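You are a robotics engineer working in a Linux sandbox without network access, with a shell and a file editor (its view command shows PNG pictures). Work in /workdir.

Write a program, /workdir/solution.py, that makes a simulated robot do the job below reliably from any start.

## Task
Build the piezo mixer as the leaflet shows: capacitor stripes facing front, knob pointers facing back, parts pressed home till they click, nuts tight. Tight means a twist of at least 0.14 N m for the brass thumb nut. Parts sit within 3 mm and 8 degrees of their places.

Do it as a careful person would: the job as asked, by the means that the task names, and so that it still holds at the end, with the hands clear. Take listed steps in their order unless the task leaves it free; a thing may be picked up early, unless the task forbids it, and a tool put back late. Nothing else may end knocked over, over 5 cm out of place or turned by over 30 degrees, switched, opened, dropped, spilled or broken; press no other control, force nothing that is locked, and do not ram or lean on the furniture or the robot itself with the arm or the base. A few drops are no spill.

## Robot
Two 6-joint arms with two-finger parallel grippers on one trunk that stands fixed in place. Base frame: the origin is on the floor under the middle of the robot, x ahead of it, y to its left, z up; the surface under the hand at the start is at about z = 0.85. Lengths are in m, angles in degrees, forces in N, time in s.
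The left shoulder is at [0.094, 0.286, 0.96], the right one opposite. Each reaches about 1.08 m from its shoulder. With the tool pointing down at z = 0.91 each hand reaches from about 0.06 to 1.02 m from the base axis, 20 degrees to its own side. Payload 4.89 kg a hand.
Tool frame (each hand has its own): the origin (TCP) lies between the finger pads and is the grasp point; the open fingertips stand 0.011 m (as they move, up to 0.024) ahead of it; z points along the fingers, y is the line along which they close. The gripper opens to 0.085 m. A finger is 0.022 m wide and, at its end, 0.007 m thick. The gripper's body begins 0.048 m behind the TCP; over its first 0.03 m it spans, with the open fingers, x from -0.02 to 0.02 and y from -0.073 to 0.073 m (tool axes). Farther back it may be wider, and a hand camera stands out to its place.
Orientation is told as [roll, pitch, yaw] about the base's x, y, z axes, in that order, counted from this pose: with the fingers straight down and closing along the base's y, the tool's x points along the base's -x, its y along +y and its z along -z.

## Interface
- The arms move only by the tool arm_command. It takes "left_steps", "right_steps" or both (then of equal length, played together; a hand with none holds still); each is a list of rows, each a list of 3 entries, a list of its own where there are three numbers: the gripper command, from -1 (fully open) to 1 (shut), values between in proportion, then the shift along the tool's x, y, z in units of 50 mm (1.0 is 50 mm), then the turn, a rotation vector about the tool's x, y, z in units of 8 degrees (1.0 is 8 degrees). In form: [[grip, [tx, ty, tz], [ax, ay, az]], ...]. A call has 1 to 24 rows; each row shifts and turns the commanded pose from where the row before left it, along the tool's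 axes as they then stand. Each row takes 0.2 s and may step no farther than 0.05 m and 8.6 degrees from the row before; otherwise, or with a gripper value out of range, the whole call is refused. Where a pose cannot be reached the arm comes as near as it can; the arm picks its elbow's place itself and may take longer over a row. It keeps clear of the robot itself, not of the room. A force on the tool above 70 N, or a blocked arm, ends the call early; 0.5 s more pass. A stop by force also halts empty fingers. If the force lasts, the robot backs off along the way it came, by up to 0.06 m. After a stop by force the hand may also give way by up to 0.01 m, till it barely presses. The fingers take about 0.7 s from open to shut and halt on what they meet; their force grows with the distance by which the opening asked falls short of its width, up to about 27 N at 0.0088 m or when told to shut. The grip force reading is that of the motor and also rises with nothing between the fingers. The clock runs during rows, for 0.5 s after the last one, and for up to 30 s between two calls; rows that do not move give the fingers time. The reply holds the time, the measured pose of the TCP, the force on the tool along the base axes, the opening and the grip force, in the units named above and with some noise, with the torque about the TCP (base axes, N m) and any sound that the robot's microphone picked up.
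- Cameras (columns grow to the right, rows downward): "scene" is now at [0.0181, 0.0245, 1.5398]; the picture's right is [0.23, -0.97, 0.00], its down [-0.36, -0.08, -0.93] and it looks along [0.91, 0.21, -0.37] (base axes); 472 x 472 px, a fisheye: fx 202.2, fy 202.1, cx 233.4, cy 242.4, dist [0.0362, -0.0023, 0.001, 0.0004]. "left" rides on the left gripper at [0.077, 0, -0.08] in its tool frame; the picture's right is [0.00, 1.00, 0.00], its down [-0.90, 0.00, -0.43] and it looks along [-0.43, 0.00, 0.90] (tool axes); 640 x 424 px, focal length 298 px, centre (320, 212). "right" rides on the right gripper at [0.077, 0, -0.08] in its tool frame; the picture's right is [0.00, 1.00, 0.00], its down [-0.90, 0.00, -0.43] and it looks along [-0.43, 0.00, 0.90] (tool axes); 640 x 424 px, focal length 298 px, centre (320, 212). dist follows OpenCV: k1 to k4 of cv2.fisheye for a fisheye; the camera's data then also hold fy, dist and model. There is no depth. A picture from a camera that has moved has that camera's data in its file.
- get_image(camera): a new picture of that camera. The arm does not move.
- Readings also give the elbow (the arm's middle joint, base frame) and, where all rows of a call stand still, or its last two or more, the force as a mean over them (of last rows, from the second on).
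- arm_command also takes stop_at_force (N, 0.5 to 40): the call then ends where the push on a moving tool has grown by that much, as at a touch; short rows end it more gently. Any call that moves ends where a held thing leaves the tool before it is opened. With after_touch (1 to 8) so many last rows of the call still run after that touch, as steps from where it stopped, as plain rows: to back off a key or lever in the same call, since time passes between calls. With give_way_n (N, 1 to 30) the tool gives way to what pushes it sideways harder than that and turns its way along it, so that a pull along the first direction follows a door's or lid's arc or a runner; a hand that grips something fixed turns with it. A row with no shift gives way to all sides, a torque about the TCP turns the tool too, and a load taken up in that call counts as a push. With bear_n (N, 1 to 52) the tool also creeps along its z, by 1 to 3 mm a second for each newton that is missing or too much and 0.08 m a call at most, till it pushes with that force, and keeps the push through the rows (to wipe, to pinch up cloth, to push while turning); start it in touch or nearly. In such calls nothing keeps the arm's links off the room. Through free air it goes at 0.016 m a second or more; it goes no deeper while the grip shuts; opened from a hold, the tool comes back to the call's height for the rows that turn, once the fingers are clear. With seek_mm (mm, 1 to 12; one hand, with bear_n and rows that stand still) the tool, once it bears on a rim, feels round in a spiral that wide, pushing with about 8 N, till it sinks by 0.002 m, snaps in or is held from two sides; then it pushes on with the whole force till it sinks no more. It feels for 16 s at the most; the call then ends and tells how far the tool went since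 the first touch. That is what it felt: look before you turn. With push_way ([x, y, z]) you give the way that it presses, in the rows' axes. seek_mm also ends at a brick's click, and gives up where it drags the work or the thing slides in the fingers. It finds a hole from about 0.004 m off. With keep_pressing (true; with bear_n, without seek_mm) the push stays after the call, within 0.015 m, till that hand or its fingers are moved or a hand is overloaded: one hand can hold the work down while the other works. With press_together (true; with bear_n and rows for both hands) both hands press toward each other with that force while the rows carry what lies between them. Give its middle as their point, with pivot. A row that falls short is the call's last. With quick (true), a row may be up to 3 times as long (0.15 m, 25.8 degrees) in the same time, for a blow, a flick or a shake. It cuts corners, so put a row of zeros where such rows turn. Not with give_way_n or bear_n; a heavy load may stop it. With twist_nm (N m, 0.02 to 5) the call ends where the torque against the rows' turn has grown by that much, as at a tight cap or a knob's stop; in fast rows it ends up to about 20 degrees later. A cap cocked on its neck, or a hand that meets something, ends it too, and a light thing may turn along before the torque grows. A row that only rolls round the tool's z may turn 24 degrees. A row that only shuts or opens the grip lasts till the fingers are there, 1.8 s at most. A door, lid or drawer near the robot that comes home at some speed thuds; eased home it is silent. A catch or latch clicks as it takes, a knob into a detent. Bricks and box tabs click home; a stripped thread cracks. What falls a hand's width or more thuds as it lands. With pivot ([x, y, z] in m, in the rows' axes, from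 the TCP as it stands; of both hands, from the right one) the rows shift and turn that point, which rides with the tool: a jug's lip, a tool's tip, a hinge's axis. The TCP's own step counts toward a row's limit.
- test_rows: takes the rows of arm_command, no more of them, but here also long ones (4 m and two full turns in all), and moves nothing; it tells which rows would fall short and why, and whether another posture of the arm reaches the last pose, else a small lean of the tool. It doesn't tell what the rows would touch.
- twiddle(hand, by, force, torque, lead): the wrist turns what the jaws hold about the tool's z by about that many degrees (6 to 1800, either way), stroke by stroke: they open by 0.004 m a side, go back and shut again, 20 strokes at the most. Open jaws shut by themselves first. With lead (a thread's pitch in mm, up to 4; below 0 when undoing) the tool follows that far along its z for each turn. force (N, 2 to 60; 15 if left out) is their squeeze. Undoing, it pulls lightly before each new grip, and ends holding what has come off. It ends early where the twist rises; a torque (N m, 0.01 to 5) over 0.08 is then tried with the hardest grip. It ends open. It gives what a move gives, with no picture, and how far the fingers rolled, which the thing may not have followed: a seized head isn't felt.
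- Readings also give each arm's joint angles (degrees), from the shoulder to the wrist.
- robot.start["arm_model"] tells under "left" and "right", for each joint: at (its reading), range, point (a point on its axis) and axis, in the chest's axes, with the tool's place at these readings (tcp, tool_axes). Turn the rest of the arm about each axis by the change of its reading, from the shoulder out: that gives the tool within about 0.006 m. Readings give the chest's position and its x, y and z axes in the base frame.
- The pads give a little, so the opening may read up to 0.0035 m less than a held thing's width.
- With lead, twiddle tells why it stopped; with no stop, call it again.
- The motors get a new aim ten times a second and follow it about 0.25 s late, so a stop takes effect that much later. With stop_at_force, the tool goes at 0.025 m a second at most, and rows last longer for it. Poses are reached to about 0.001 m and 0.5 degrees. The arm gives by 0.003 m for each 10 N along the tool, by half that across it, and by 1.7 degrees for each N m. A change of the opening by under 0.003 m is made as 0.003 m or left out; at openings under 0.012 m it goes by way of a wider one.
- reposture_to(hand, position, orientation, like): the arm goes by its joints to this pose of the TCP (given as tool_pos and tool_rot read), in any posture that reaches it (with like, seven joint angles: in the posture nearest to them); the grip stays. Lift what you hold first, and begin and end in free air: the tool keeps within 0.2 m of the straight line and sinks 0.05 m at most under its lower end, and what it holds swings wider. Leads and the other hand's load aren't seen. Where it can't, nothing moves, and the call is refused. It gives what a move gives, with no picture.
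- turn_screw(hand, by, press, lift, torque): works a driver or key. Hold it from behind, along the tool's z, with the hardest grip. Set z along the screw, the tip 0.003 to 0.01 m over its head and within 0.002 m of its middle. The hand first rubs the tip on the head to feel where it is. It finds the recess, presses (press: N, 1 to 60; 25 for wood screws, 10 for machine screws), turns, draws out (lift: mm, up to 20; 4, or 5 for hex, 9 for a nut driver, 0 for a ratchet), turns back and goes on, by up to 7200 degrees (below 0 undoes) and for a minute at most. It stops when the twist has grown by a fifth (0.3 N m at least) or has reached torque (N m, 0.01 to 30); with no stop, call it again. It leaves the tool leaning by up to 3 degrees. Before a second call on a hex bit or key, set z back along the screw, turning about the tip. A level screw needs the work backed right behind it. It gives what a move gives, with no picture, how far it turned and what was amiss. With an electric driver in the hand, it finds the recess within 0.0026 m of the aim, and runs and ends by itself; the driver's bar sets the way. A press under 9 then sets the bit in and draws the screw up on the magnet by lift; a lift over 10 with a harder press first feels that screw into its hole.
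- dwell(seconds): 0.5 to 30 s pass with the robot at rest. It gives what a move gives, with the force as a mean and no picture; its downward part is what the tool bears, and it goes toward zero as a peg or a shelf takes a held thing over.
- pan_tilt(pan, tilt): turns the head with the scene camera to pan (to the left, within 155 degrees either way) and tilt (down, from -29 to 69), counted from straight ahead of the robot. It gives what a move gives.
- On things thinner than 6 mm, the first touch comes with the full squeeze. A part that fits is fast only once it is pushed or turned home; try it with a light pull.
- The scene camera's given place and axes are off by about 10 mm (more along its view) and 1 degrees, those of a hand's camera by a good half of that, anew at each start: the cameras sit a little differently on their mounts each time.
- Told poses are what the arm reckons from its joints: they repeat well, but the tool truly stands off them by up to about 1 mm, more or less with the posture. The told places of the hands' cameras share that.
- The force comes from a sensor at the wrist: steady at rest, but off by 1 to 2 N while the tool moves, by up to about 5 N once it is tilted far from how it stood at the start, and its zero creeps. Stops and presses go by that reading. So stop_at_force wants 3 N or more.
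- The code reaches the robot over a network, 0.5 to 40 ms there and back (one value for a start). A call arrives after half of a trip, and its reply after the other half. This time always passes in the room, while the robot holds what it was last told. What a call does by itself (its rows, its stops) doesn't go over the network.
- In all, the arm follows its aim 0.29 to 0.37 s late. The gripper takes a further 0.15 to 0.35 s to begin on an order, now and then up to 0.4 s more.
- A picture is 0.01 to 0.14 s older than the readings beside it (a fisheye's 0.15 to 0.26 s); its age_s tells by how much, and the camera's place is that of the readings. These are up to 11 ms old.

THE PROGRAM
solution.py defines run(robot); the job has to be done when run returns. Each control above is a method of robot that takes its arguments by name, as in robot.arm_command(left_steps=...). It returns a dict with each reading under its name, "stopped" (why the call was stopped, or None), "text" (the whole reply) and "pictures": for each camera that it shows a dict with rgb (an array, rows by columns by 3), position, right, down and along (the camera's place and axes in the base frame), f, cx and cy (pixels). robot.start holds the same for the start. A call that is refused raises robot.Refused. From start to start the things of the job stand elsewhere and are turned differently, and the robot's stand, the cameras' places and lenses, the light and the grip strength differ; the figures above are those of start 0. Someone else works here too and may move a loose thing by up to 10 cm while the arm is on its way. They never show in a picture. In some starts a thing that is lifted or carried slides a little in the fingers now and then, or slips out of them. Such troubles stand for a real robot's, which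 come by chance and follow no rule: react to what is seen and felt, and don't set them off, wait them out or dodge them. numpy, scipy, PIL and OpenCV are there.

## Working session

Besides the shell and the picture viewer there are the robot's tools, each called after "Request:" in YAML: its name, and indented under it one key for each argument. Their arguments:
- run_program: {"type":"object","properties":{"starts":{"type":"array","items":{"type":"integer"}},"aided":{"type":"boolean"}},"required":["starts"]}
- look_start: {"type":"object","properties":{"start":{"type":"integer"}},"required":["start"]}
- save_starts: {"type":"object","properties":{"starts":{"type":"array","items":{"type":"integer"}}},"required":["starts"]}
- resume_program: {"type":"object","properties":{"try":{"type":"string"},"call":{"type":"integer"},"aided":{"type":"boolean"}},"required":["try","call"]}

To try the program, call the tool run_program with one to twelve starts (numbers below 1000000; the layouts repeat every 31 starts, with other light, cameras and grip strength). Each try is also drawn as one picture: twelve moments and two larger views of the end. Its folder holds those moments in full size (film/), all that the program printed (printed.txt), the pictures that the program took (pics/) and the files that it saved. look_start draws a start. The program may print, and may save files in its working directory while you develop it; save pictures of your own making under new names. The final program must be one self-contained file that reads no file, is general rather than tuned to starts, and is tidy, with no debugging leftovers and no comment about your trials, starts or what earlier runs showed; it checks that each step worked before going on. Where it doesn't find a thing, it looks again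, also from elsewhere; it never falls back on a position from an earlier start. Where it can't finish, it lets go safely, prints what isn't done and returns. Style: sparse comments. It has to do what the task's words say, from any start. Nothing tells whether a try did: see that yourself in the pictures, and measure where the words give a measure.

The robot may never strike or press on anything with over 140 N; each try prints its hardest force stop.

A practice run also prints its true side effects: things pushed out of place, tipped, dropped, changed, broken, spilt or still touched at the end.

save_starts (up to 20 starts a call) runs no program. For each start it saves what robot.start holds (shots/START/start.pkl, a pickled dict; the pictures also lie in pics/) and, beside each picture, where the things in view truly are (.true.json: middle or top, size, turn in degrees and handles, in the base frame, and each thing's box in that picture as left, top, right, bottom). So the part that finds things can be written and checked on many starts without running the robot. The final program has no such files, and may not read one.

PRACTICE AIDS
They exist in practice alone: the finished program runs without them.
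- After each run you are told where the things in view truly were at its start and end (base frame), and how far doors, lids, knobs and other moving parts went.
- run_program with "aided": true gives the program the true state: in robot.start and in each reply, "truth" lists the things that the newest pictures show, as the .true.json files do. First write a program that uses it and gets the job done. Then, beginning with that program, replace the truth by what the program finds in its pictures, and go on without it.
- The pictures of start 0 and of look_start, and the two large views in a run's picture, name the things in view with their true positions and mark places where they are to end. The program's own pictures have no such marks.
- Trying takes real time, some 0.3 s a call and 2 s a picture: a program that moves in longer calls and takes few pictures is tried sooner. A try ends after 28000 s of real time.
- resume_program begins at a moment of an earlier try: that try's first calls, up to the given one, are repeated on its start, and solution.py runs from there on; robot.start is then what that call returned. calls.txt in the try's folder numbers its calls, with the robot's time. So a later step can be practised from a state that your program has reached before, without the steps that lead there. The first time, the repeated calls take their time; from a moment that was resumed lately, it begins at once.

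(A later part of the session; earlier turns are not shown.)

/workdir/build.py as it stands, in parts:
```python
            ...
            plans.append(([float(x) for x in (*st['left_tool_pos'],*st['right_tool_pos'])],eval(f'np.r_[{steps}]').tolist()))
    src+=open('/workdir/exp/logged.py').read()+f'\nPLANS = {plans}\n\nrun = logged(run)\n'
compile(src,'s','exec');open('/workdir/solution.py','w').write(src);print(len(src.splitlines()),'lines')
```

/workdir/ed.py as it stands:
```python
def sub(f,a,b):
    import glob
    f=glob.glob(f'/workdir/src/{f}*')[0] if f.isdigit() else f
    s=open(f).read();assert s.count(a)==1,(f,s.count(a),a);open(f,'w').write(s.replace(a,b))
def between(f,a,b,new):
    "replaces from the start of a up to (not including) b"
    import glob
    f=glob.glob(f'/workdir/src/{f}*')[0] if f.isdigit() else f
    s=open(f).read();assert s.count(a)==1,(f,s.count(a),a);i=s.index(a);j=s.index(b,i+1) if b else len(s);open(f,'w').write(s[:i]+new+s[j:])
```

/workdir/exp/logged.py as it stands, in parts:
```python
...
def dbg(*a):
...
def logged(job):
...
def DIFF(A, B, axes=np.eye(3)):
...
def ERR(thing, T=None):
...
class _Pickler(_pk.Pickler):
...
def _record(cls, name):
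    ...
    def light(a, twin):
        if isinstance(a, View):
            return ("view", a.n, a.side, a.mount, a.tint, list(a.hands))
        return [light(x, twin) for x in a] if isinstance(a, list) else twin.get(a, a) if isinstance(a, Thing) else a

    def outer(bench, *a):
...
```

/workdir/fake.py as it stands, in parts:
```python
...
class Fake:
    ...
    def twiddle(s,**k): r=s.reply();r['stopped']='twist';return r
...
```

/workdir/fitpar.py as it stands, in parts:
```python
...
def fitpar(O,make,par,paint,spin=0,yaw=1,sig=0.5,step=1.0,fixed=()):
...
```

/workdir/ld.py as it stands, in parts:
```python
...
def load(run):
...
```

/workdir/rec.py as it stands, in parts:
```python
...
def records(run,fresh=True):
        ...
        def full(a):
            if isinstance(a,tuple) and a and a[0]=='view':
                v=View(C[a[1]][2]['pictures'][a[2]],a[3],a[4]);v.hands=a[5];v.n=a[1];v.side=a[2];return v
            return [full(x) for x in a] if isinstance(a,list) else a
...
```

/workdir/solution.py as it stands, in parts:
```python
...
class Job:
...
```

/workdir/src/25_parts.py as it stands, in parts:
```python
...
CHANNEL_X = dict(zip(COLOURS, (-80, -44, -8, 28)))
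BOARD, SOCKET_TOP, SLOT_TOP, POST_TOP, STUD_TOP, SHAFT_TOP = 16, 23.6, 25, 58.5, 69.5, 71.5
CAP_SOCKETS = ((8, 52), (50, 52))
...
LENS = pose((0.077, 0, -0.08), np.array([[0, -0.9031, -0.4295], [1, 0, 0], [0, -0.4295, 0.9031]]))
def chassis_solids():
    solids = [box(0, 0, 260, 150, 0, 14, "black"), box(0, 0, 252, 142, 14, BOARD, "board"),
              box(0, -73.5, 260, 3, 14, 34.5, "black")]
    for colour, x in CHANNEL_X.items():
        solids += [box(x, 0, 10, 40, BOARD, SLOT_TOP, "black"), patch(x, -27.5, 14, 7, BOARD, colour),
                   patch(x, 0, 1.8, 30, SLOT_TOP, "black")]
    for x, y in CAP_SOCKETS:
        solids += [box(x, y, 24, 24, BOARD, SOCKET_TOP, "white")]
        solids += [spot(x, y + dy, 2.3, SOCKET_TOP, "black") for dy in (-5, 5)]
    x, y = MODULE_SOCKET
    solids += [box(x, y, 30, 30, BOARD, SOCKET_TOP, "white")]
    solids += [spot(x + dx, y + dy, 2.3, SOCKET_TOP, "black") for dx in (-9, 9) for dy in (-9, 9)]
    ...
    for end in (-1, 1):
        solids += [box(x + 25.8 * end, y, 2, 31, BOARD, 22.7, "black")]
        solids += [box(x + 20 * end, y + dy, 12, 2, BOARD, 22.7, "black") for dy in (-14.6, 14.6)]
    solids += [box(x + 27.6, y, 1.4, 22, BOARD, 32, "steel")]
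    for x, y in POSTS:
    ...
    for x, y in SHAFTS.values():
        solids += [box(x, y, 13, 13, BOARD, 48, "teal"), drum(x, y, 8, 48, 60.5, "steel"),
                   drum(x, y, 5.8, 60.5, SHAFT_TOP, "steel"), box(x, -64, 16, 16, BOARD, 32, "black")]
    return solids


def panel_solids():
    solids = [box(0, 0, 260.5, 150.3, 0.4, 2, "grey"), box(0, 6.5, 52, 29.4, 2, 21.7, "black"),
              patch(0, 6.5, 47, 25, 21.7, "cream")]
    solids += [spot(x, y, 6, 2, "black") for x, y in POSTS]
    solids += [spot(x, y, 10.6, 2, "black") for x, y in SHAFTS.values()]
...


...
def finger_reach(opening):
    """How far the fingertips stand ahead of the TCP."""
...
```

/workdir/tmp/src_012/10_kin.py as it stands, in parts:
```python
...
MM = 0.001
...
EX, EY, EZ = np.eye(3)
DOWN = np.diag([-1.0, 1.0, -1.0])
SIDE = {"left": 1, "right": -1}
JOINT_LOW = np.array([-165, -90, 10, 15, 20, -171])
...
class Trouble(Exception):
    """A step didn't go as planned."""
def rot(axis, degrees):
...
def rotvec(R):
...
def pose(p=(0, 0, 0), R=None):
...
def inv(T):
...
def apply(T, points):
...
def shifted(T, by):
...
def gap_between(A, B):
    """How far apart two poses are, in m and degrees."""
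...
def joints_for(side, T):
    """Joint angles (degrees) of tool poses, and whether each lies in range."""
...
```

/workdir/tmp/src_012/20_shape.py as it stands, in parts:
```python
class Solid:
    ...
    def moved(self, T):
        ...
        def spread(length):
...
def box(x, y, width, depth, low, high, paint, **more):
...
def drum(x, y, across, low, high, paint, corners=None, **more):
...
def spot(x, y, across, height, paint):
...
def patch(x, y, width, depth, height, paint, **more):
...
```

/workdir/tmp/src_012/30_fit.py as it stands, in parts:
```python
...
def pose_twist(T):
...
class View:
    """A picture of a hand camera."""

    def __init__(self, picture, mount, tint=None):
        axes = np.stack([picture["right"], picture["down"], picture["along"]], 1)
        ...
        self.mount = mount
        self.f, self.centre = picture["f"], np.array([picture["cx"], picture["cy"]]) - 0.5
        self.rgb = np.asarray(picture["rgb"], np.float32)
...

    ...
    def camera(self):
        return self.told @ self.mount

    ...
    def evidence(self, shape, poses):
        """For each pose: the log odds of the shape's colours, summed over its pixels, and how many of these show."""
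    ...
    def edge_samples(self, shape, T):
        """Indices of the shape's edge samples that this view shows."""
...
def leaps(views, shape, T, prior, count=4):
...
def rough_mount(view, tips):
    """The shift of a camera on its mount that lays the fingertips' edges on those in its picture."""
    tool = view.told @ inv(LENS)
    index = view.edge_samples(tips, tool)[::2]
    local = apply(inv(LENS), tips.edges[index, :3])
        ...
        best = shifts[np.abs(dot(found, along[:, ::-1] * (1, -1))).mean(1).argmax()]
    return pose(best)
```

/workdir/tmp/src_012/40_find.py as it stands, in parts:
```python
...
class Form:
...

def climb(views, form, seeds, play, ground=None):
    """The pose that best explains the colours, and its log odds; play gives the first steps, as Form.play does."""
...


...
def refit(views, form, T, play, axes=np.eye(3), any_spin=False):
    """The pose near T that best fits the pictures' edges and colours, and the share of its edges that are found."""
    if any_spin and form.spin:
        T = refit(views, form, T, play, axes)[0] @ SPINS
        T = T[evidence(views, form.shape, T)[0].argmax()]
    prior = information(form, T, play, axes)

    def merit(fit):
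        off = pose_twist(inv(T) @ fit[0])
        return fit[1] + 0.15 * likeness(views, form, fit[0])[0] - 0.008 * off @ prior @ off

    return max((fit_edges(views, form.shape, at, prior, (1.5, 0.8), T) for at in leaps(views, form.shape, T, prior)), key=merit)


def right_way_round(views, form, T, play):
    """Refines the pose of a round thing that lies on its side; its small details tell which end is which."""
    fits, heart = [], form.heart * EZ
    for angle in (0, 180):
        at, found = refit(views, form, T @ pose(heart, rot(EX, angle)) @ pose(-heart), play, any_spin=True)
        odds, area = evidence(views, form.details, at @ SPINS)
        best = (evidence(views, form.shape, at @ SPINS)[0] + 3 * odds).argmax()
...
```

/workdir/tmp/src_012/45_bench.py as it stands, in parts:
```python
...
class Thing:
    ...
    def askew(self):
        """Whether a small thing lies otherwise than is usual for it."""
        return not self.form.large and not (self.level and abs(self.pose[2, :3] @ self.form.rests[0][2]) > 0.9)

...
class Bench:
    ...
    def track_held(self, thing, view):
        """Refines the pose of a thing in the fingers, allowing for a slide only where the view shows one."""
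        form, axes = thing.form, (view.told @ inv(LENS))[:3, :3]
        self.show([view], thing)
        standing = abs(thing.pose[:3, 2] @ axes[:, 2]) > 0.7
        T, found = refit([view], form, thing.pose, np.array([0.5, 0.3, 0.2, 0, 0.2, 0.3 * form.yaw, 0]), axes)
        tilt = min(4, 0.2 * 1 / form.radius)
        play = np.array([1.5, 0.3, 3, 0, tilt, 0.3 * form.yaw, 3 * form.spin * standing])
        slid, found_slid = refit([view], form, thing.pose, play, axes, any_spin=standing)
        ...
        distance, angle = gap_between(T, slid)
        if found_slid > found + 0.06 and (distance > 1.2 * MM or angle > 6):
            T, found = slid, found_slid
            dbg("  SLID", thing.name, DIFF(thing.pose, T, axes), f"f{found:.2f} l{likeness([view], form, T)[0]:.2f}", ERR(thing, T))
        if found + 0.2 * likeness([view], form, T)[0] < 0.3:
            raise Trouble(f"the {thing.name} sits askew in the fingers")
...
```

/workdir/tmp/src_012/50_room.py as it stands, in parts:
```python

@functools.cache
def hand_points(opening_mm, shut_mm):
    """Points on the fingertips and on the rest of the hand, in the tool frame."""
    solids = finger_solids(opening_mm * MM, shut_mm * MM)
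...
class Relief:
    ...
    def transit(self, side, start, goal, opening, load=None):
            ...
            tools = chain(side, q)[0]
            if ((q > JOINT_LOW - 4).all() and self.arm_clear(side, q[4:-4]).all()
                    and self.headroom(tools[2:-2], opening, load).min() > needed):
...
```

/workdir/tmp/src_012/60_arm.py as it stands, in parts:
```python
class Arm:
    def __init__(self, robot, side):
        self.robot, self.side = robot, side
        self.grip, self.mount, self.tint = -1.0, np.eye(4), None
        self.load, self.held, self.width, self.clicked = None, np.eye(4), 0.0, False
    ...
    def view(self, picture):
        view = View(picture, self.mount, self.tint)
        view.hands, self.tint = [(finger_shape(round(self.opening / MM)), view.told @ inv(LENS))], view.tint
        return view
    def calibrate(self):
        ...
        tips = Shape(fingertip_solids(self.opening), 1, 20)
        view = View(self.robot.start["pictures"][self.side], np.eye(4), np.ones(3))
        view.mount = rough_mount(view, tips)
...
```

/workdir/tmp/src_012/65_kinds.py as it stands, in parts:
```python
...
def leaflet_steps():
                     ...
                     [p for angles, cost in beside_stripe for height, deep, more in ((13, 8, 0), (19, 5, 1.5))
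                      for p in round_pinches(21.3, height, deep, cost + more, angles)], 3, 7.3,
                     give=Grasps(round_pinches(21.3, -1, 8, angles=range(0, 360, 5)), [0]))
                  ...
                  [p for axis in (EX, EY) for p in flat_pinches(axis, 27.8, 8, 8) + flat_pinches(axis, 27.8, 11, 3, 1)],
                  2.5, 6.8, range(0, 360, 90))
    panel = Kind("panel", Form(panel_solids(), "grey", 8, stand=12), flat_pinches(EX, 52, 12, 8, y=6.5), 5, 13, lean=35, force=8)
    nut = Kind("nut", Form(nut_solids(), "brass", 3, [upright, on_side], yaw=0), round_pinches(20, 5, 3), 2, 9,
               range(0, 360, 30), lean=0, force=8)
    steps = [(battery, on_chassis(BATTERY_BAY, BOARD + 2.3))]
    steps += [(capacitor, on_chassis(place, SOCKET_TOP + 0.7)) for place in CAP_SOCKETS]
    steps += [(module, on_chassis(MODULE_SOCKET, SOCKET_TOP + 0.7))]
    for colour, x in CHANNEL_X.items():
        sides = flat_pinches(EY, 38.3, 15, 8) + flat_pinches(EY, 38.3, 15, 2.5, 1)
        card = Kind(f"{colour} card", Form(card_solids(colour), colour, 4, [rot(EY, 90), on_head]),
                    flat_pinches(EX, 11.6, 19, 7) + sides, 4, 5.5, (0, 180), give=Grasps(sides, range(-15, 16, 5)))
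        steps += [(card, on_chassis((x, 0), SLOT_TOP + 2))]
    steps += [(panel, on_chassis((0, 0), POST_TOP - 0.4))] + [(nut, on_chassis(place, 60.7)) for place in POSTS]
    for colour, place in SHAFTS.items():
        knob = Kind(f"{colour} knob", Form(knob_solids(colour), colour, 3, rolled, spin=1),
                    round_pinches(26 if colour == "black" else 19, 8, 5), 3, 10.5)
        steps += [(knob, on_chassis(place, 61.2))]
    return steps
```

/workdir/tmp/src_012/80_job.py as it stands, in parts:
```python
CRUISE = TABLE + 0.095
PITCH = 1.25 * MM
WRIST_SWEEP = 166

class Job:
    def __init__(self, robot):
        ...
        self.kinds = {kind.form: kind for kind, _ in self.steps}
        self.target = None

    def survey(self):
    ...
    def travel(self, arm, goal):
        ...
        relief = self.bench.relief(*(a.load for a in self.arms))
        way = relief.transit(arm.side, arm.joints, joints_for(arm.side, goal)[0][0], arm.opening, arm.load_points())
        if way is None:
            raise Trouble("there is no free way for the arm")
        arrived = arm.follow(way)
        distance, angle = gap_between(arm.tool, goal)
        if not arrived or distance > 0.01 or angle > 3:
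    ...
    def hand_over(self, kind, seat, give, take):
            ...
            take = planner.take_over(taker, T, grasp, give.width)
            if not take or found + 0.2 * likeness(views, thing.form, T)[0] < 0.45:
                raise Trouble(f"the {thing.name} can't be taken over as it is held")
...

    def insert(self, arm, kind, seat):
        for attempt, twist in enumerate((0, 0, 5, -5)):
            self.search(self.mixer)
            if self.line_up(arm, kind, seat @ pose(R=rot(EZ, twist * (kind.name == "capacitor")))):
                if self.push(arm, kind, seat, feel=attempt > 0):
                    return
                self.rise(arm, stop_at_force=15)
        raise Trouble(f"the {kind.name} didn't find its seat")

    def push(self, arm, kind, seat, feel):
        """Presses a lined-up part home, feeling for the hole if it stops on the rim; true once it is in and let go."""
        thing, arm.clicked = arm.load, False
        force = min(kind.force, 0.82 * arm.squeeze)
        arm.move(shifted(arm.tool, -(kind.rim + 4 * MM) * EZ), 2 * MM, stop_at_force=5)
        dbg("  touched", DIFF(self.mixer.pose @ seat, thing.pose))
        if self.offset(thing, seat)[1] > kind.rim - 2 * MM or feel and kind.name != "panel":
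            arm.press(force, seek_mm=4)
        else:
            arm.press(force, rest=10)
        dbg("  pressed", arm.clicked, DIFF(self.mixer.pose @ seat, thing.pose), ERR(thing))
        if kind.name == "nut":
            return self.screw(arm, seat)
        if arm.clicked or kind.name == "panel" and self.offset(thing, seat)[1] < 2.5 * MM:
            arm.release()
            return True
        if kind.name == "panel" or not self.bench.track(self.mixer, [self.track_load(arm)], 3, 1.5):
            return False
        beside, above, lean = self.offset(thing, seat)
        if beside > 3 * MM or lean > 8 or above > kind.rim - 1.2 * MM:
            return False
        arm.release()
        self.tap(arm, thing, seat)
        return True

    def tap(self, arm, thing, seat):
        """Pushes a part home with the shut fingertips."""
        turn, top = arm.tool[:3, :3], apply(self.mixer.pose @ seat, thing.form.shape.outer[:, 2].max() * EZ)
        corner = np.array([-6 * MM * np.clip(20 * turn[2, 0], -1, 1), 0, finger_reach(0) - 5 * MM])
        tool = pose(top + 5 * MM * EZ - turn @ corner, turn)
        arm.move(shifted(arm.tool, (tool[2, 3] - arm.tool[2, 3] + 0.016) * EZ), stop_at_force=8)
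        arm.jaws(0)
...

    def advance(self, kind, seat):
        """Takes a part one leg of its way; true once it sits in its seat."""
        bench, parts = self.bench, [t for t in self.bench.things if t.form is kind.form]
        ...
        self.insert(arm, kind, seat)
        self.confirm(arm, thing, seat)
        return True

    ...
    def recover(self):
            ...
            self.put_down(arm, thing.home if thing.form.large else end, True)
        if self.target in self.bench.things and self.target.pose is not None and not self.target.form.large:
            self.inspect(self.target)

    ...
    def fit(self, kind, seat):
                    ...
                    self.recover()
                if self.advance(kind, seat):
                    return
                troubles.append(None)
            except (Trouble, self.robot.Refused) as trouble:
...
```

```bash
cd /workdir && export OMP_NUM_THREADS=1 PYTHONPATH=/workdir:$PYTHONPATH && python - <<'EOF'
from ed import *
# frames
between('30','    def __init__(self, picture, mount','        self.f, self.centre','''    def __init__(self, picture, tool, mount, tint=None):
        self.tool, self.mount = tool, mount
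''')
sub('30','return self.told @ self.mount','return self.tool @ self.mount')
sub('30','''    """The shift of a camera on its mount that lays the fingertips' edges on those in its picture."""
    tool = view.told @ inv(LENS)
    index = view.edge_samples(tips, tool)[::2]''','''    """The camera's place on the hand that lays the fingertips' edges on those in its picture."""
    index = view.edge_samples(tips, view.tool)[::2]''')
sub('30','    return pose(best)','    return LENS @ pose(best)')
sub('45','(view.told @ inv(LENS))[:3, :3]','view.tool[:3, :3]')
sub('60','-1.0, np.eye(4), None','-1.0, LENS, None')
sub('60','View(picture, self.mount, self.tint)','View(picture, self.tool, self.mount, self.tint)')
sub('60','view.told @ inv(LENS))], view.tint','self.tool)], view.tint')
between('60','        view = View(self.robot.start','\n\n@functools','''        view = View(self.robot.start["pictures"][self.side], self.tool, LENS, np.ones(3))
        view.mount = rough_mount(view, tips)
        seen, _ = fit_edges([view], tips, self.tool, spread(10, 0.7), (2, 1.2, 0.8))
        self.mount = inv(seen) @ view.camera
''')
sub('exp/logged.py','a.mount, a.tint, list(a.hands))','a.mount, a.tint, list(a.hands), a.tool)')
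sub('rec.py',"v=View(C[a[1]][2]['pictures'][a[2]],a[3],a[4]);","p=C[a[1]][2]['pictures'][a[2]];v=View(p,a[6],a[3],a[4]) if len(a)>6 else View(p,pose(p['position'],np.stack([p['right'],p['down'],p['along']],1))@inv(LENS),LENS@a[3],a[4]);")
# chassis
sub('25','16, 23.6, 25, 58.5, 69.5, 71.5','17.6, 25.6, 26.6, 59.6, 71.3, 73.3')
sub('25','box(0, 0, 252, 142, 14, BOARD, "board")','box(0, 0, 250, 140.3, 16, BOARD, "board")')
sub('25','14, 34.5, "black")','14, 35, "black")')
sub('25','box(x, 0, 10, 40, BOARD','box(x, 0, 10.2, 40, BOARD')
sub('25','box(x, y, 24, 24, BOARD','box(x, y, 24.2, 24.2, BOARD')
sub('25','box(x, y, 30, 30, BOARD','box(x, y, 30.3, 30.3, BOARD')
s=open('src/25_parts.py').read().replace('BOARD, 22.7,','BOARD, 24.4,').replace('BOARD, 32,','BOARD, 33.6,').replace('BOARD, 48, "teal"), drum(x, y, 8, 48, 60.5,','BOARD, 49.4, "teal"), drum(x, y, 8, 49.4, 62,').replace('5.8, 60.5, SHAFT','5.8, 62, SHAFT');open('src/25_parts.py','w').write(s)
between('25','    solids = [box(0, 0, 260.5','    solids += [spot(x, y, 6, 2','''    solids = [box(0, 0, 260.2, 150, 0.4, 2, "grey"), box(0, 6, 53, 29.9, 2, 21.6, "black"),
              patch(0, 6, 48.3, 26.3, 21.6, "cream")]
''')
sub('65','flat_pinches(EX, 52, 12, 8, y=6.5), 5, 13,','flat_pinches(EX, 53, 12, 8, y=6), 5, 13.7,')
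sub('65','BOARD + 2.3','BOARD + 0.7')
sub('65','on_chassis(place, SOCKET_TOP + 0.7)','on_chassis(place, SOCKET_TOP + 0.4)')
sub('65','MODULE_SOCKET, SOCKET_TOP + 0.7','MODULE_SOCKET, SOCKET_TOP + 0.4')
sub('65','angles)], 3, 7.3,','angles)], 3, 7,')
sub('65','2.5, 6.8, range','2.5, 6.6, range')
sub('65','flat_pinches(EY, 38.3, 15, 8) + flat_pinches(EY, 38.3, 15, 2.5, 1)','flat_pinches(EY, 39, 15.7, 8) + flat_pinches(EY, 39, 15.7, 2.5, 1)')
sub('65','flat_pinches(EX, 11.6, 19, 7) + sides, 4, 5.5,','flat_pinches(EX, 11.6, 19.7, 7) + sides, 4.7, 6.5,')
sub('65','SLOT_TOP + 2','SLOT_TOP + 0.7')
sub('65','round_pinches(20, 5, 3), 2, 9,','round_pinches(20, 5, 3), 2, 9.8,')
sub('65','on_chassis(place, 60.7)','on_chassis(place, POST_TOP + 1.7)')
sub('65','round_pinches(26 if colour == "black" else 19, 8, 5), 3, 10.5)','round_pinches(27.4 if colour == "black" else 19.4, 8, 5), 3, 10.2)')
sub('65','on_chassis(place, 61.2)','on_chassis(place, POST_TOP + 3.5)')
# spin
between('40','    if any_spin and form.spin:\n        T = refit','def right_way_round','''    prior = information(form, T, play, axes)

    def merit(fit):
        off = pose_twist(inv(T) @ fit[0])
        return quality(views, form, *fit) - 0.008 * off @ prior @ off

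    fits = [fit_edges(views, form.shape, at, prior, (1.5, 0.8), T) for at in leaps(views, form.shape, T, prior)]
    best = max(fits, key=merit)
    if any_spin and form.spin:
        spin = SPINS[evidence(views, form.shape, best[0] @ SPINS)[0].argmax()]
        best = max(best, refit(views, form, T @ spin, play, axes), key=lambda fit: quality(views, form, *fit))
    return best


''')
sub('40','def climb(','''def quality(views, form, T, found):
    return found + 0.2 * likeness(views, form, T)[0]


def climb(''')
sub('40','spin = SPINS[evidence(views, form.shape, best[0] @ SPINS)[0].argmax()]\n        best = max(best, refit(views, form, T @ spin, play, axes)','turned = best[0] @ SPINS[evidence(views, form.shape, best[0] @ SPINS)[0].argmax()]\n        best = max(best, refit(views, form, turned, play * np.r_[[0.4] * 6, 1], axes)')
sub('45','''        return not self.form.large and not (self.level and abs(self.pose[2, :3] @ self.form.rests[0][2]) > 0.9)''','''        usual = self.level and abs(self.pose[2, :3] @ self.form.rests[0][2]) > 0.9 and self.pose[2, 2] > -0.9
        return not self.form.large and not usual''')
sub('45','''        tilt = min(4, 0.2 * 1 / form.radius)
        play = np.array([1.5, 0.3, 3, 0, tilt, 0.3 * form.yaw, 3 * form.spin * standing])''','''        play = np.array([1.5, 0.3, 3, 0, min(4, 0.2 / form.radius), 0.3 * form.yaw, 5 * form.spin * standing])''')
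sub('45','''        T, found = refit([view], form, thing.pose, np.array([0.5, 0.3, 0.2, 0, 0.2, 0.3 * form.yaw, 0]), axes)''','''        play = np.array([0.5, 0.3, 0.2, 0, 0.2, 0.3 * form.yaw, 2.5 * form.spin * standing])
        T, found = refit([view], form, thing.pose, play, axes)''')
sub('45','''        if found_slid > found + 0.06 and (distance''','''        dbg("    alt", DIFF(thing.pose, slid, axes), f"{found_slid - found:.2f}")
        if found_slid > found + 0.08 and (distance''')
sub('45','if found + 0.2 * likeness([view], form, T)[0] < 0.3:','if quality([view], form, T, found) < 0.3:')
sub('80','found + 0.2 * likeness(views, thing.form, T)[0] < 0.45','quality(views, thing.form, T, found) < 0.45')
sub('50','''            if ((q > JOINT_LOW - 4).all() and''','''            if ((q > np.minimum(JOINT_LOW, np.minimum(start, goal)) - 4).all() and''')
EOF
sed -n '/def transit/,/return None/p' src/50_room.py; cat mkb.py pt.py evall.sh; cat ev.py | head -50
```

```text
    def transit(self, side, start, goal, opening, load=None):
        """Tool poses from one set of joint angles to another, lifted over what lies between."""
        t = np.linspace(0, 1, 61)[:, None]
        ease, bump = np.clip(1.3 * t - 0.15, 0, 1), np.clip(np.minimum(t, 1 - t) / 0.2, 0, 1)
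        needed = np.minimum(15 * MM, self.headroom(chain(side, [start, goal])[0], opening, load).min() - 3 * MM)
        for lift, swing in ((0, 0), (3, 0), (6, 0), (6, 8), (10, 0), (15, 0), (15, 12), (25, 0), (25, 20)):
            q = start + (ease if lift else t) * (goal - start) + bump * (swing * SIDE[side], -lift, 0, -lift, 0, 0)
            tools = chain(side, q)[0]
            if ((q > np.minimum(JOINT_LOW, np.minimum(start, goal)) - 4).all() and self.arm_clear(side, q[4:-4]).all()
                    and self.headroom(tools[2:-2], opening, load).min() > needed):
                return thinned(tools)
        return None
"cache the bench after the survey: mkb.py run..."
from dev import *
from ev import compare
for run in sys.argv[1:]:
    job=Job(Stub(calls(run)[0][2]));B=job.bench;V=[v for _,_,v,_,_ in views_of(run)][:6]
    B.measure(V);B.find(V);s=int(run.split('start')[1])%31
    print(s,*compare(B.things,all_truth(run)),sep=' | ',flush=True)
    pickle.dump(([(t.pose,t.level) for t in B.things],{k:v for k,v in vars(B).items() if k!='things'}),open(f'/workdir/tmp/bench{s}.pkl','wb'))
from dev import *
from truth import truth
def layout(s):
    job=Job(Stub(pickle.load(open(f'/workdir/shots/{s}/start.pkl','rb'))));found,rest=pickle.load(open(f'/workdir/tmp/bench{s}.pkl','rb'))
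    for th,(P,l) in zip(job.bench.things,found): th.pose,th.level=P,l
    vars(job.bench).update(rest);return job
def desc(c): return f"{c.arm.side[0].upper()}{c.cost:.1f}"
if __name__=='__main__':
  for s in map(int,sys.argv[1:]):
    job=layout(s);out=[];t=time.time()
    for kind,seat in job.steps:
        o=''
        for _ in range(4):
            if all(t.pose is None for t in job.bench.things if t.form is kind.form): o='LOST';thing=next(t for t in job.bench.things if t.form is kind.form);break
            try: thing,route,final=job.plan(kind,seat)
            except Trouble as e: o+='FAIL';thing=next(t for t in job.bench.things if t.form is kind.form);break
            o+=('' if thing.form is kind.form else thing.name)+'>'.join(map(desc,route))
            if final: break
            o+='~~' if route[0].loose else '~';thing.pose=route[0].end if not route[0].loose or thing.level else thing.form.lying(route[0].end[:3,3],thing.form.rests[-2:-1],360)[0]
        out+=[kind.name[:3]+kind.name.split()[-1][0]+':'+o] if len(o)>4 or o[-3:]>'2.5' else []
        job.bench.things.remove(thing)
        solids=job.mixer.form.shape.solids+[x.moved(seat) for x in thing.form.shape.solids]
        job.mixer.form=Form(solids,'grey' if any(x.paint=='grey' for x in solids) else 'board',9)
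    print(s,round(time.time()-t),'s',*out,flush=True)
export OMP_NUM_THREADS=1 OPENBLAS_NUM_THREADS=1; (python ev.py 0 1 2 3 4 5 > tmp/o1 2>&1 & python ev.py 6 7 8 9 10 11 > tmp/o2 2>&1; wait); cat tmp/o1 tmp/o2 | sed 's/| s front.*rack yaw |/rack/'
from dev import *
import dev
def compare(things,T):
    out=[]
    for th in things:
        if th.pose is None: out.append(f'{th.name} MISSING');continue
        c=[t for t in T if all(w in t['name'] for w in th.name.split())]
        if not c: continue
        t=min(c,key=lambda t:np.linalg.norm(t['centre']-th.middle));d=(th.middle-t['centre'])/MM
        if np.linalg.norm(d)>30 and th.name in('nut','capacitor') and len({tuple(np.round(x['centre'],2)) for x in c})<(4 if th.name=='nut' else 2): continue
        tilt=np.degrees(np.arccos(np.clip(th.pose[2,2],-1,1)));P=true_pose(t,th.form.shape);yaw=0
        if P is not None and th.name!='nut':
            k=2 if 'card' in th.name else 0;yaw=np.degrees(np.arctan2(np.cross(P[:3,k],th.pose[:3,k])[2],P[:3,k]@th.pose[:3,k]))
            if th.name=='module': yaw=(yaw+45)%90-45
        if np.linalg.norm(d)>4.5 or abs(tilt-t['tilt'])>4 or abs(yaw)>(12 if th.form.spin else 1 if th.form.large else 6) or not th.level and th.name!='panel': out.append(f"{th.name} d{d.round(0)} tilt {tilt:.0f}/{t['tilt']} yaw {yaw:.0f}")
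    return out
if __name__=='__main__':
  things=Job(Stub(calls("008_start0")[0][2])).bench.things
  for s in map(int,sys.argv[1:]):
    run=f'008_start{s}';V=[v for _,_,v,_,_ in views_of(run)];t=time.time()
    for th in things: th.pose=None
    B=Bench(things);B.measure(V);B.find(V)
    print(s,round(time.time()-t),'s front,foot,right,wall',np.array([B.front,B.foot,B.right,B.wall])*1000,'rack yaw',int(rotvec(things[1].pose[:3,:3])[2]),*compare(things,all_truth(run)),sep=' | ')
    pickle.dump(([(th.pose,th.level) for th in things],[V[0].tint,B.front,B.foot,B.right,B.wall]),open(f'tmp/found{s}.pkl','wb'))
```

```bash
cd /workdir && export OMP_NUM_THREADS=1 PYTHONPATH=/workdir:$PYTHONPATH && python - <<'EOF'
from ed import *
sub('80','        self.target = None\n','        self.target = self.entered = None\n')
between('80','    def insert(self','    def advance(','''    def insert(self, arm, kind, seat):
        for attempt, twist in enumerate((0, 0, 5, -5)):
            self.search(self.mixer)
            if self.line_up(arm, kind, seat @ pose(R=rot(EZ, twist * (kind.name == "capacitor")))):
                if self.push(arm, kind, seat, feel=attempt > 0):
                    return
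                self.rise(arm, stop_at_force=15)
        raise Trouble(f"the {kind.name} didn't find its seat")

    def push(self, arm, kind, seat, feel):
        """Presses a lined-up part in, feeling for the hole if it stops on the rim; false if it didn't go in."""
        thing, arm.clicked = arm.load, False
        force = min(kind.force, 0.82 * arm.squeeze)
        arm.move(shifted(arm.tool, -(kind.rim + 4 * MM) * EZ), 2 * MM, stop_at_force=5)
        dbg("  touched", DIFF(self.mixer.pose @ seat, thing.pose), ERR(thing))
        if self.offset(thing, seat)[1] > kind.rim - 2 * MM or feel and kind.name != "panel":
            arm.press(force, seek_mm=4)
        else:
            arm.press(force, rest=10)
        dbg("  pressed", arm.clicked, DIFF(self.mixer.pose @ seat, thing.pose), ERR(thing))
        if kind.name == "nut":
            return self.start_thread(arm)
        if kind.name == "panel":
            return self.offset(thing, seat)[1] < 2.5 * MM
        if arm.clicked or not self.bench.track(self.mixer, [self.track_load(arm)], 3, 1.5):
            return arm.clicked
        beside, above, lean = self.offset(thing, seat)
        return beside < 3 * MM and lean < 8 and above < kind.rim - 1.2 * MM

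    def start_thread(self, arm):
        """Turns a nut onto its stud as far as the wrist goes; true if it then resists a light pull."""
        axis, turn = arm.load.pose[:3, 3] * (1, 1, 0), WRIST_SWEEP + SIDE[arm.side] * arm.joints[5]
        angles = np.linspace(0, turn, math.ceil(turn / 8) + 1)[1:]
        arm.press(4, rest=2)
        arm.follow([pose(axis, rot(EZ, -angle)) @ pose(-axis) @ arm.tool for angle in angles], bear_n=4, twist_nm=0.1)
        return not arm.move(shifted(arm.tool, 5 * MM * EZ), MM, stop_at_force=4)

    def tighten(self, arm, thing, seat):
        """Runs a nut down in long strokes, then twists it tight."""
        grip = np.r_[thing.pose[:2, 3], (self.mixer.pose @ seat)[2, 3] + 4.1 * MM + finger_reach(arm.width)]
        for _ in range(12):
            if not arm.move(pose(grip, rot(EZ, rotvec(arm.tool[:3, :3] @ DOWN)[2]) @ DOWN), stop_at_force=12):
                raise Trouble("the fingers didn't get round the nut")
            arm.roll(-WRIST_SWEEP + SIDE[arm.side] * arm.joints[5])
            arm.jaws(0)
            if abs(arm.opening - arm.width) > 3 * MM:
                raise Trouble("the fingers didn't close on the nut as expected")
            free = arm.roll(2 * WRIST_SWEEP, twist_nm=0.1)
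            dbg("  stroke", free, arm.joints[5], ERR(thing, self.mixer.pose @ seat))
            if not free:
                arm.read(self.robot.twiddle(hand=arm.side, by=90, torque=0.2))
                arm.set_opening(arm.opening)
                if "torque" in arm.stopped:
                    arm.clicked = True
                    return
            arm.release()
        raise Trouble("the nut didn't come tight")

    def tap(self, arm, thing, seat):
        """Pushes a part home with the shut fingertips."""
        turn, top = arm.tool[:3, :3], apply(self.mixer.pose @ seat, thing.form.shape.outer[:, 2].max() * EZ)
        corner = np.array([-6 * MM * np.clip(20 * turn[2, 0], -1, 1), 0, finger_reach(0) - 5 * MM])
        tool = pose(top + 5 * MM * EZ - turn @ corner, turn)
        arm.move(shifted(arm.tool, (tool[2, 3] - arm.tool[2, 3] + 0.016) * EZ), stop_at_force=8)
        arm.jaws(0)
        arm.move(shifted(tool, 0.012 * EZ), stop_at_force=6)
        arm.move(shifted(tool, -0.012 * EZ), 1.5 * MM, stop_at_force=36)
        dbg("  tapped", arm.clicked, (arm.tool[2, 3] - tool[2, 3]) / MM)
        arm.clicked |= abs(arm.tool[2, 3] - tool[2, 3]) < 1.2 * MM
        if not arm.clicked:
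            raise Trouble(f"the {thing.name} didn't click home")

    def aim(self, arm, thing, seat, tool):
        """Grips a seated knob again and turns its pointer to the back."""
        turn = rotvec((self.mixer.pose @ seat @ inv(thing.pose))[:3, :3])[2]
        axis = thing.pose[:3, 3] * (1, 1, 0)
        arm.set_opening(arm.width + 2 * RELEASE_GAP)
        if arm.move(shifted(tool, 0.02 * EZ), stop_at_force=8) and arm.move(tool, 3 * MM, stop_at_force=6):
            arm.jaws(0)
            arm.move(pose(axis, rot(EZ, turn)) @ pose(-axis) @ arm.tool, twist_nm=0.2)
            arm.release()

    def sits(self, arm, thing, seat):
        """Lifts the hand off a part and sees how it sits in its seat; false if it isn't there."""
        form = thing.form
        if self.aloft(arm, arm.tool)[2, 3] > arm.tool[2, 3] + 0.02:
            arm.move(shifted(arm.tool, 0.025 * EZ), stop_at_force=8)
        arm.set_opening(0.085)
        self.rise(arm)
        view = arm.look()
        thing.pose, thing.level = self.mixer.pose @ seat, True
        if not form.large and not self.bench.track(self.mixer, [view], 3, 1.5):
            self.search(self.mixer)
        self.bench.show([view], thing)
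        play = np.array([1, 1, 2, 0, 0, 0.5 * form.yaw, 5 * form.spin])
        thing.pose, found = refit([view], form, self.mixer.pose @ seat, play, any_spin=True)
        dbg("  seated", thing.name, DIFF(self.mixer.pose @ seat, thing.pose), f"f{found:.2f} l{likeness([view], form, thing.pose)[0]:.2f}", ERR(thing))
        return quality([view], form, thing.pose, found) > 0.35

    def secure(self, kind, again):
        """Drives home and checks the part that was let go in its seat, which from then on is part of the mixer."""
        arm, thing, seat, tool = self.entered
        if again:
            self.use(arm)
            self.travel(arm, self.aloft(arm, tool))
        there = not again or self.sits(arm, thing, seat)
        if there and kind.name == "nut":
            arm.set_opening(arm.width + 2 * RELEASE_GAP)
            self.tighten(arm, thing, seat)
        elif there and kind.name != "panel" and (again or not arm.clicked):
            self.tap(arm, thing, seat)
        if not (there and self.sits(arm, thing, seat) or arm.clicked):
            self.entered = None
            thing.lose()
            raise Trouble(f"the {thing.name} isn't in its seat")
        if self.offset(thing, seat)[1] > 2.5 * MM and not again:
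            raise Trouble(f"the {thing.name} stands too high")
        for _ in range(2 * kind.name.endswith("knob")):
            if gap_between(self.mixer.pose @ seat, thing.pose)[1] > 4.5:
                self.aim(arm, thing, seat, tool)
                self.sits(arm, thing, seat)
        self.entered = None
        self.bench.things.remove(thing)
        solids = self.mixer.form.shape.solids + [solid.moved(seat) for solid in thing.form.shape.solids]
        self.mixer.form = Form(solids, "grey" if any(s.paint == "grey" for s in solids) else "board", 9)

''')
sub('80','''"""Takes a part one leg of its way; true once it sits in its seat."""''','''"""Takes a part one leg of its way; true once it has been let go in its seat."""''')
sub('80','''        self.confirm(arm, thing, seat)
        return True''','''        arm.release()
        self.entered = arm, thing, seat, arm.tool
        return True''')
sub('80','''                if self.advance(kind, seat):
                    return
''','''                again = bool(self.entered)
                if again or self.advance(kind, seat):
                    return self.secure(kind, again)
''')
sub('80','''        if self.target in self.bench.things and self.target.pose is not None and not self.target.form.large:
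            self.inspect(self.target)''','''        thing = self.target
        if not self.entered and thing in self.bench.things and thing.pose is not None and not thing.form.large:
            self.inspect(thing)''')
sub('80','PITCH = 1.25 * MM\n','')
sub('80','''        if way is None:
            raise''','''        if way is None and gap_between(goal, self.parking(arm))[0] > MM < gap_between(arm.tool, self.parking(arm))[0] - 0.02:
            self.travel(arm, self.parking(arm))
            return self.travel(arm, goal)
        if way is None:
            raise''')
sub('80','''        way = relief.transit(arm.side, arm.joints, joints_for(arm.side, goal)[0][0], arm.opening, arm.load_points())
        if way is None and gap_between(goal, self.parking(arm))[0] > MM < gap_between(arm.tool, self.parking(arm))[0] - 0.02:
            self.travel(arm, self.parking(arm))
            return self.travel(arm, goal)
''','''        way = relief.transit(arm.side, arm.joints, joints_for(arm.side, goal)[0][0], arm.opening, arm.load_points())
        if way is None and all(gap_between(end, self.parking(arm))[0] > 0.02 for end in (arm.tool, goal)):
            self.travel(arm, self.parking(arm))
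            return self.travel(arm, goal)
''')
EOF
cat build.py; time bash evall.sh
```

```text
import sys,glob,pickle,numpy as np
# build.py final | debug [start=steps ...]   (steps as np.r_ takes them; other starts do all)
mode=sys.argv[1]
src=''.join(open(f).read() for f in sorted(glob.glob('/workdir/src/*.py')))
if mode=='final':
    src=''.join(l for l in src.splitlines(True) if not l.lstrip().startswith('dbg('))
else:
    plans=[]
    for a in sys.argv[2:]:
        starts,steps=a.split('=')
        for s in starts.split(','):
            st=pickle.load(open(f'/workdir/shots/{int(s)%31}/start.pkl','rb'))
            plans.append(([float(x) for x in (*st['left_tool_pos'],*st['right_tool_pos'])],eval(f'np.r_[{steps}]').tolist()))
    src+=open('/workdir/exp/logged.py').read()+f'\nPLANS = {plans}\n\nrun = logged(run)\n'
compile(src,'s','exec');open('/workdir/solution.py','w').write(src);print(len(src.splitlines()),'lines')
0 | 39 rack -90 | yellow knob d[-0. -3. -0.] tilt 0/0 yaw 22
1 | 36 rack -90
2 | 40 rack -90 | blue card d[-2. -1. -0.] tilt 90/90 yaw 8 | panel d[-4. -2.  3.] tilt 1/0 yaw 0
3 | 50 rack -96 | green card d[0. 0. 2.] tilt 84/90 yaw 0
4 | 34 rack -89
5 | 35 rack -92
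6 | 31 rack -89
7 | 36 rack -95 | yellow card MISSING | yellow knob d[-1.  1. -0.] tilt 0/0 yaw 14
8 | 49 rack -89 | panel d[-5. -1.  1.] tilt 0/0 yaw 0 | yellow knob d[-5. -1. -0.] tilt 0/0 yaw 20 | blue knob d[-4. -0. -0.] tilt 0/0 yaw -13
9 | 37 rack -87 | red card d[ 4.  5. -0.] tilt 90/90 yaw 3 | yellow card d[2. 1. 1.] tilt 77/77 yaw 0 | blue card d[ 3.  4. -0.] tilt 90/90 yaw -1 | nut d[ 5.  1. -0.] tilt 0/0 yaw 0 | nut d[ 5.  2. -0.] tilt 0/0 yaw 0
10 | 37 rack -89
11 | 29 rack -81 | module d[ 4.  2. -6.] tilt 0/7 yaw 0
real	4m7.858s
user	7m47.428s
sys	0m8.038s
```

```bash
cd /workdir && export OMP_NUM_THREADS=1 PYTHONPATH=/workdir:$PYTHONPATH && python build.py debug && cat >> solution.py <<'EOF'

_insert = Job.insert
Job.insert = lambda job, arm, kind, seat: _insert(job, arm, kind, seat @ pose(R=rot(EZ, 11 * (kind.name == "yellow knob"))))
EOF
python -m pyflakes solution.py 2>/dev/null | head
```

```text
2086 lines
```

Request:
run_program:
  starts: [0,1,3,4]
  aided: true

```text
start 0: the program ran to its end; ended at 1464 s after 769 calls; force stops 0; side effects: none; picture: runs/013_start0/film.png
truly, at the start (base frame, m): mixer chassis middle [0.643, 0.18, 0.887], turned -3.0 degrees; mixer panel middle [0.899, 0.227, 0.872], turned -90.0 degrees; block battery middle [0.571, 0.449, 0.859], turned -119.0 degrees; purple capacitor middle [0.719, 0.518, 0.873], turned -90.0 degrees; purple capacitor middle [0.647, 0.375, 0.861], turned 18.0 degrees; orange output module middle [0.528, 0.385, 0.862], turned -73.0 degrees; red channel card middle [0.55, 0.538, 0.856], turned -160.0 degrees; yellow channel card middle [0.582, 0.313, 0.856], turned -106.0 degrees; green channel card middle [0.739, 0.335, 0.856], turned 3.0 degrees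; blue channel card middle [0.868, 0.509, 0.856], turned 119.0 degrees; brass thumb nut middle [0.63, 0.041, 0.855], turned 75.0 degrees; brass thumb nut middle [0.62, -0.042, 0.855], turned -121.0 degrees; brass thumb nut middle [0.692, 0.069, 0.855], turned -129.0 degrees; brass thumb nut middle [0.68, -0.054, 0.855], turned -77.0 degrees; red level knob middle [0.75, 0.059, 0.858], turned 28.0 degrees; yellow level knob middle [0.793, -0.032, 0.858], turned 167.0 degrees
truly, at the end (base frame, m): mixer chassis middle [0.642, 0.181, 0.887], turned -3.0 degrees; mixer panel middle [0.642, 0.181, 0.92], turned -3.0 degrees; brass thumb nut middle [0.756, 0.113, 0.917], turned -82.0 degrees; brass thumb nut middle [0.529, 0.249, 0.917], turned -75.0 degrees; brass thumb nut middle [0.762, 0.237, 0.917], turned 114.0 degrees; red level knob middle [0.56, 0.139, 0.921], turned -3.0 degrees; yellow level knob middle [0.596, 0.137, 0.921], turned 22.0 degrees; green level knob middle [0.632, 0.135, 0.921], turned -4.0 degrees; blue level knob middle [0.668, 0.133, 0.921], turned -3.0 degrees; large black knob middle [0.715, 0.141, 0.921], turned -10.0 degrees; sponge middle [0.7, -0.38, 0.866]; sprung tester contact middle [0.69, -0.495, 0.868], slid to -0.0 (shut 0.0, open 0.003); battery tester middle [0.71, -0.52, 0.861], turned -90.0 degrees
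truly, parts that move: middle left small parts cabinet drawer slides from 0 (shut) to 125 (open) mm: 0 at the start, 0 to 0 on the way, 0 at the end; bottom left small parts cabinet drawer slides from 0 (shut) to 125 (open) mm: 0 at the start, 0 to 0 on the way, 0 at the end; sprung tester contact slides from 0 (shut) to 3 (open) mm: -0 at the start, -0 to -0 on the way, -0 at the end
real 2353 cpu 118 from 21:34:16

start 1: the program ran to its end; ended at 1306 s after 686 calls; force stops 0; side effects: none; picture: runs/013_start1/film.png
truly, at the start (base frame, m): mixer chassis middle [0.545, 0.287, 0.887], turned 24.0 degrees; mixer panel middle [0.787, 0.331, 0.872], turned -91.0 degrees; block battery middle [0.864, 0.571, 0.859], turned 175.0 degrees; purple capacitor middle [0.619, 0.522, 0.873], turned -90.0 degrees; orange output module middle [0.548, 0.546, 0.862], turned 5.0 degrees; red channel card middle [0.587, 0.67, 0.856], turned -66.0 degrees; yellow channel card middle [0.764, 0.51, 0.856], turned -24.0 degrees; blue channel card middle [0.786, 0.667, 0.856], turned -40.0 degrees; brass thumb nut middle [0.58, 0.124, 0.855], turned -72.0 degrees; brass thumb nut middle [0.478, 0.111, 0.855], turned -77.0 degrees; brass thumb nut middle [0.654, 0.131, 0.855], turned -139.0 degrees; brass thumb nut middle [0.593, 0.076, 0.855], turned -68.0 degrees; red level knob middle [0.66, 0.077, 0.858], turned 23.0 degrees; yellow level knob middle [0.814, 0.122, 0.858], turned -141.0 degrees; green level knob middle [0.721, 0.151, 0.858], turned -85.0 degrees; blue level knob middle [0.708, 0.067, 0.858], turned -48.0 degrees
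truly, at the end (base frame, m): mixer chassis middle [0.542, 0.287, 0.887], turned 23.0 degrees; mixer panel middle [0.542, 0.287, 0.92], turned 23.0 degrees; brass thumb nut middle [0.458, 0.184, 0.917], turned -66.0 degrees; brass thumb nut middle [0.674, 0.276, 0.917], turned 127.0 degrees; red level knob middle [0.486, 0.213, 0.921], turned 23.0 degrees; yellow level knob middle [0.519, 0.228, 0.921], turned 51.0 degrees; green level knob middle [0.552, 0.242, 0.921], turned 20.0 degrees; blue level knob middle [0.585, 0.256, 0.921], turned 22.0 degrees; large black knob middle [0.624, 0.283, 0.921], turned 28.0 degrees; sponge middle [0.6, -0.28, 0.866]; battery tester middle [0.61, -0.42, 0.861], turned -90.0 degrees; grey scrap tray middle [0.725, -0.39, 0.862], turned -90.0 degrees
truly, parts that move: middle left small parts cabinet drawer slides from 0 (shut) to 125 (open) mm: 0 at the start, 0 to 0 on the way, 0 at the end; bottom left small parts cabinet drawer slides from 0 (shut) to 125 (open) mm: 0 at the start, 0 to 0 on the way, 0 at the end; top left small parts cabinet drawer slides from 0 (shut) to 125 (open) mm: 0 at the start, 0 to 0 on the way, 0 at the end; bottom middle small parts cabinet drawer slides from 0 (shut) to 125 (open) mm: 0 at the start, 0 to 0 on the way, 0 at the end; middle middle small parts cabinet drawer slides from 0 (shut) to 125 (open) mm: 0 at the start, 0 to 0 on the way, 0 at the end
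real 2206 cpu 102 from 21:34:16

start 3: the program ran to its end; ended at 1426 s after 760 calls; force stops 0; side effects: none; picture: runs/013_start3/film.png
truly, at the start (base frame, m): mixer chassis middle [0.727, 0.167, 0.887], turned -88.0 degrees; mixer panel middle [0.899, 0.232, 0.871], turned 90.0 degrees; block battery middle [0.862, 0.408, 0.859], turned 143.0 degrees; purple capacitor middle [0.718, 0.502, 0.873], turned -96.0 degrees; purple capacitor middle [0.615, 0.347, 0.861], turned -164.0 degrees; orange output module middle [0.759, 0.562, 0.862], turned 109.0 degrees; red channel card middle [0.939, 0.455, 0.856], turned -129.0 degrees; yellow channel card middle [0.602, 0.284, 0.856], turned -97.0 degrees; green channel card middle [0.749, 0.33, 0.856], turned -88.0 degrees; blue channel card middle [0.6, 0.131, 0.856], turned 128.0 degrees; brass thumb nut middle [0.602, 0.074, 0.855], turned -62.0 degrees; brass thumb nut middle [0.614, 0.004, 0.855], turned -6.0 degrees; brass thumb nut middle [0.72, -0.021, 0.855], turned 167.0 degrees; brass thumb nut middle [0.683, -0.064, 0.855], turned -84.0 degrees; red level knob middle [0.831, -0.083, 0.858], turned -67.0 degrees; yellow level knob middle [0.764, -0.086, 0.858], turned -24.0 degrees
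truly, at the end (base frame, m): mixer chassis middle [0.726, 0.167, 0.887], turned -87.0 degrees; mixer panel middle [0.727, 0.167, 0.92], turned -87.0 degrees; brass thumb nut middle [0.794, 0.053, 0.917], turned -160.0 degrees; brass thumb nut middle [0.67, 0.047, 0.917], turned -18.0 degrees; yellow level knob middle [0.678, 0.209, 0.921], turned -87.0 degrees; green level knob middle [0.68, 0.173, 0.921], turned -90.0 degrees; blue level knob middle [0.682, 0.137, 0.921], turned -86.0 degrees; large black knob middle [0.694, 0.092, 0.921], turned -91.0 degrees; sponge middle [0.7, -0.43, 0.866]; sprung tester contact middle [0.69, -0.545, 0.868], slid to -0.0 (shut 0.0, open 0.003)
truly, parts that move: bottom left small parts cabinet drawer slides from 0 (shut) to 125 (open) mm: 0 at the start, 0 to 0 on the way, 0 at the end; middle middle small parts cabinet drawer slides from 0 (shut) to 125 (open) mm: 0 at the start, 0 to 0 on the way, 0 at the end; bottom middle small parts cabinet drawer slides from 0 (shut) to 125 (open) mm: 0 at the start, 0 to 0 on the way, 0 at the end; top middle small parts cabinet drawer slides from 0 (shut) to 125 (open) mm: 0 at the start, 0 to 0 on the way, 0 at the end; middle left small parts cabinet drawer slides from 0 (shut) to 125 (open) mm: 0 at the start, 0 to 0 on the way, 0 at the end; sprung tester contact slides from 0 (shut) to 3 (open) mm: -0 at the start, -0 to -0 on the way, -0 at the end
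real 2284 cpu 124 from 21:34:16

start 4: the program ran to its end; ended at 1263 s after 674 calls; force stops 0; side effects: none; picture: runs/013_start4/film.png
truly, at the start (base frame, m): mixer chassis middle [0.634, 0.27, 0.887], turned -151.0 degrees; mixer panel middle [0.891, 0.269, 0.872], turned -87.0 degrees; block battery middle [0.885, 0.585, 0.859], turned 75.0 degrees; purple capacitor middle [0.719, 0.568, 0.873], turned -90.0 degrees; purple capacitor middle [0.719, 0.472, 0.873], turned -90.0 degrees; orange output module middle [0.551, 0.449, 0.862], turned 9.0 degrees; red channel card middle [0.622, 0.466, 0.856], turned -104.0 degrees; yellow channel card middle [0.888, 0.439, 0.856], turned -156.0 degrees; green channel card middle [0.954, 0.45, 0.856], turned 66.0 degrees; blue channel card middle [0.723, 0.636, 0.856], turned -149.0 degrees; brass thumb nut middle [0.647, 0.089, 0.855], turned -118.0 degrees; brass thumb nut middle [0.725, 0.027, 0.855], turned -79.0 degrees; brass thumb nut middle [0.764, 0.1, 0.855], turned -102.0 degrees; brass thumb nut middle [0.646, 0.017, 0.855], turned 171.0 degrees; red level knob middle [0.775, 0.022, 0.858], turned -61.0 degrees; yellow level knob middle [0.862, 0.072, 0.858], turned -65.0 degrees
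truly, at the end (base frame, m): mixer chassis middle [0.633, 0.267, 0.887], turned -152.0 degrees; mixer panel middle [0.633, 0.267, 0.92], turned -152.0 degrees; brass thumb nut middle [0.5, 0.267, 0.917], turned 0.0 degrees; brass thumb nut middle [0.707, 0.377, 0.917], turned 136.0 degrees; brass thumb nut middle [0.765, 0.267, 0.917], turned 124.0 degrees; brass thumb nut middle [0.559, 0.158, 0.917], turned -19.0 degrees; green level knob middle [0.618, 0.312, 0.921], turned -150.0 degrees; blue level knob middle [0.587, 0.295, 0.921], turned -150.0 degrees; large black knob middle [0.551, 0.264, 0.921], turned -155.0 degrees; sponge middle [0.7, -0.33, 0.866]; battery tester middle [0.71, -0.47, 0.861], turned -90.0 degrees
truly, parts that move: middle left small parts cabinet drawer slides from 0 (shut) to 125 (open) mm: 0 at the start, 0 to 0 on the way, 0 at the end; bottom left small parts cabinet drawer slides from 0 (shut) to 125 (open) mm: 0 at the start, 0 to 0 on the way, 0 at the end; top left small parts cabinet drawer slides from 0 (shut) to 125 (open) mm: 0 at the start, 0 to 0 on the way, 0 at the end; bottom middle small parts cabinet drawer slides from 0 (shut) to 125 (open) mm: 0 at the start, 0 to 0 on the way, 0 at the end; middle middle small parts cabinet drawer slides from 0 (shut) to 125 (open) mm: 0 at the start, 0 to 0 on the way, 0 at the end
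real 2130 cpu 102 from 21:34:16
```

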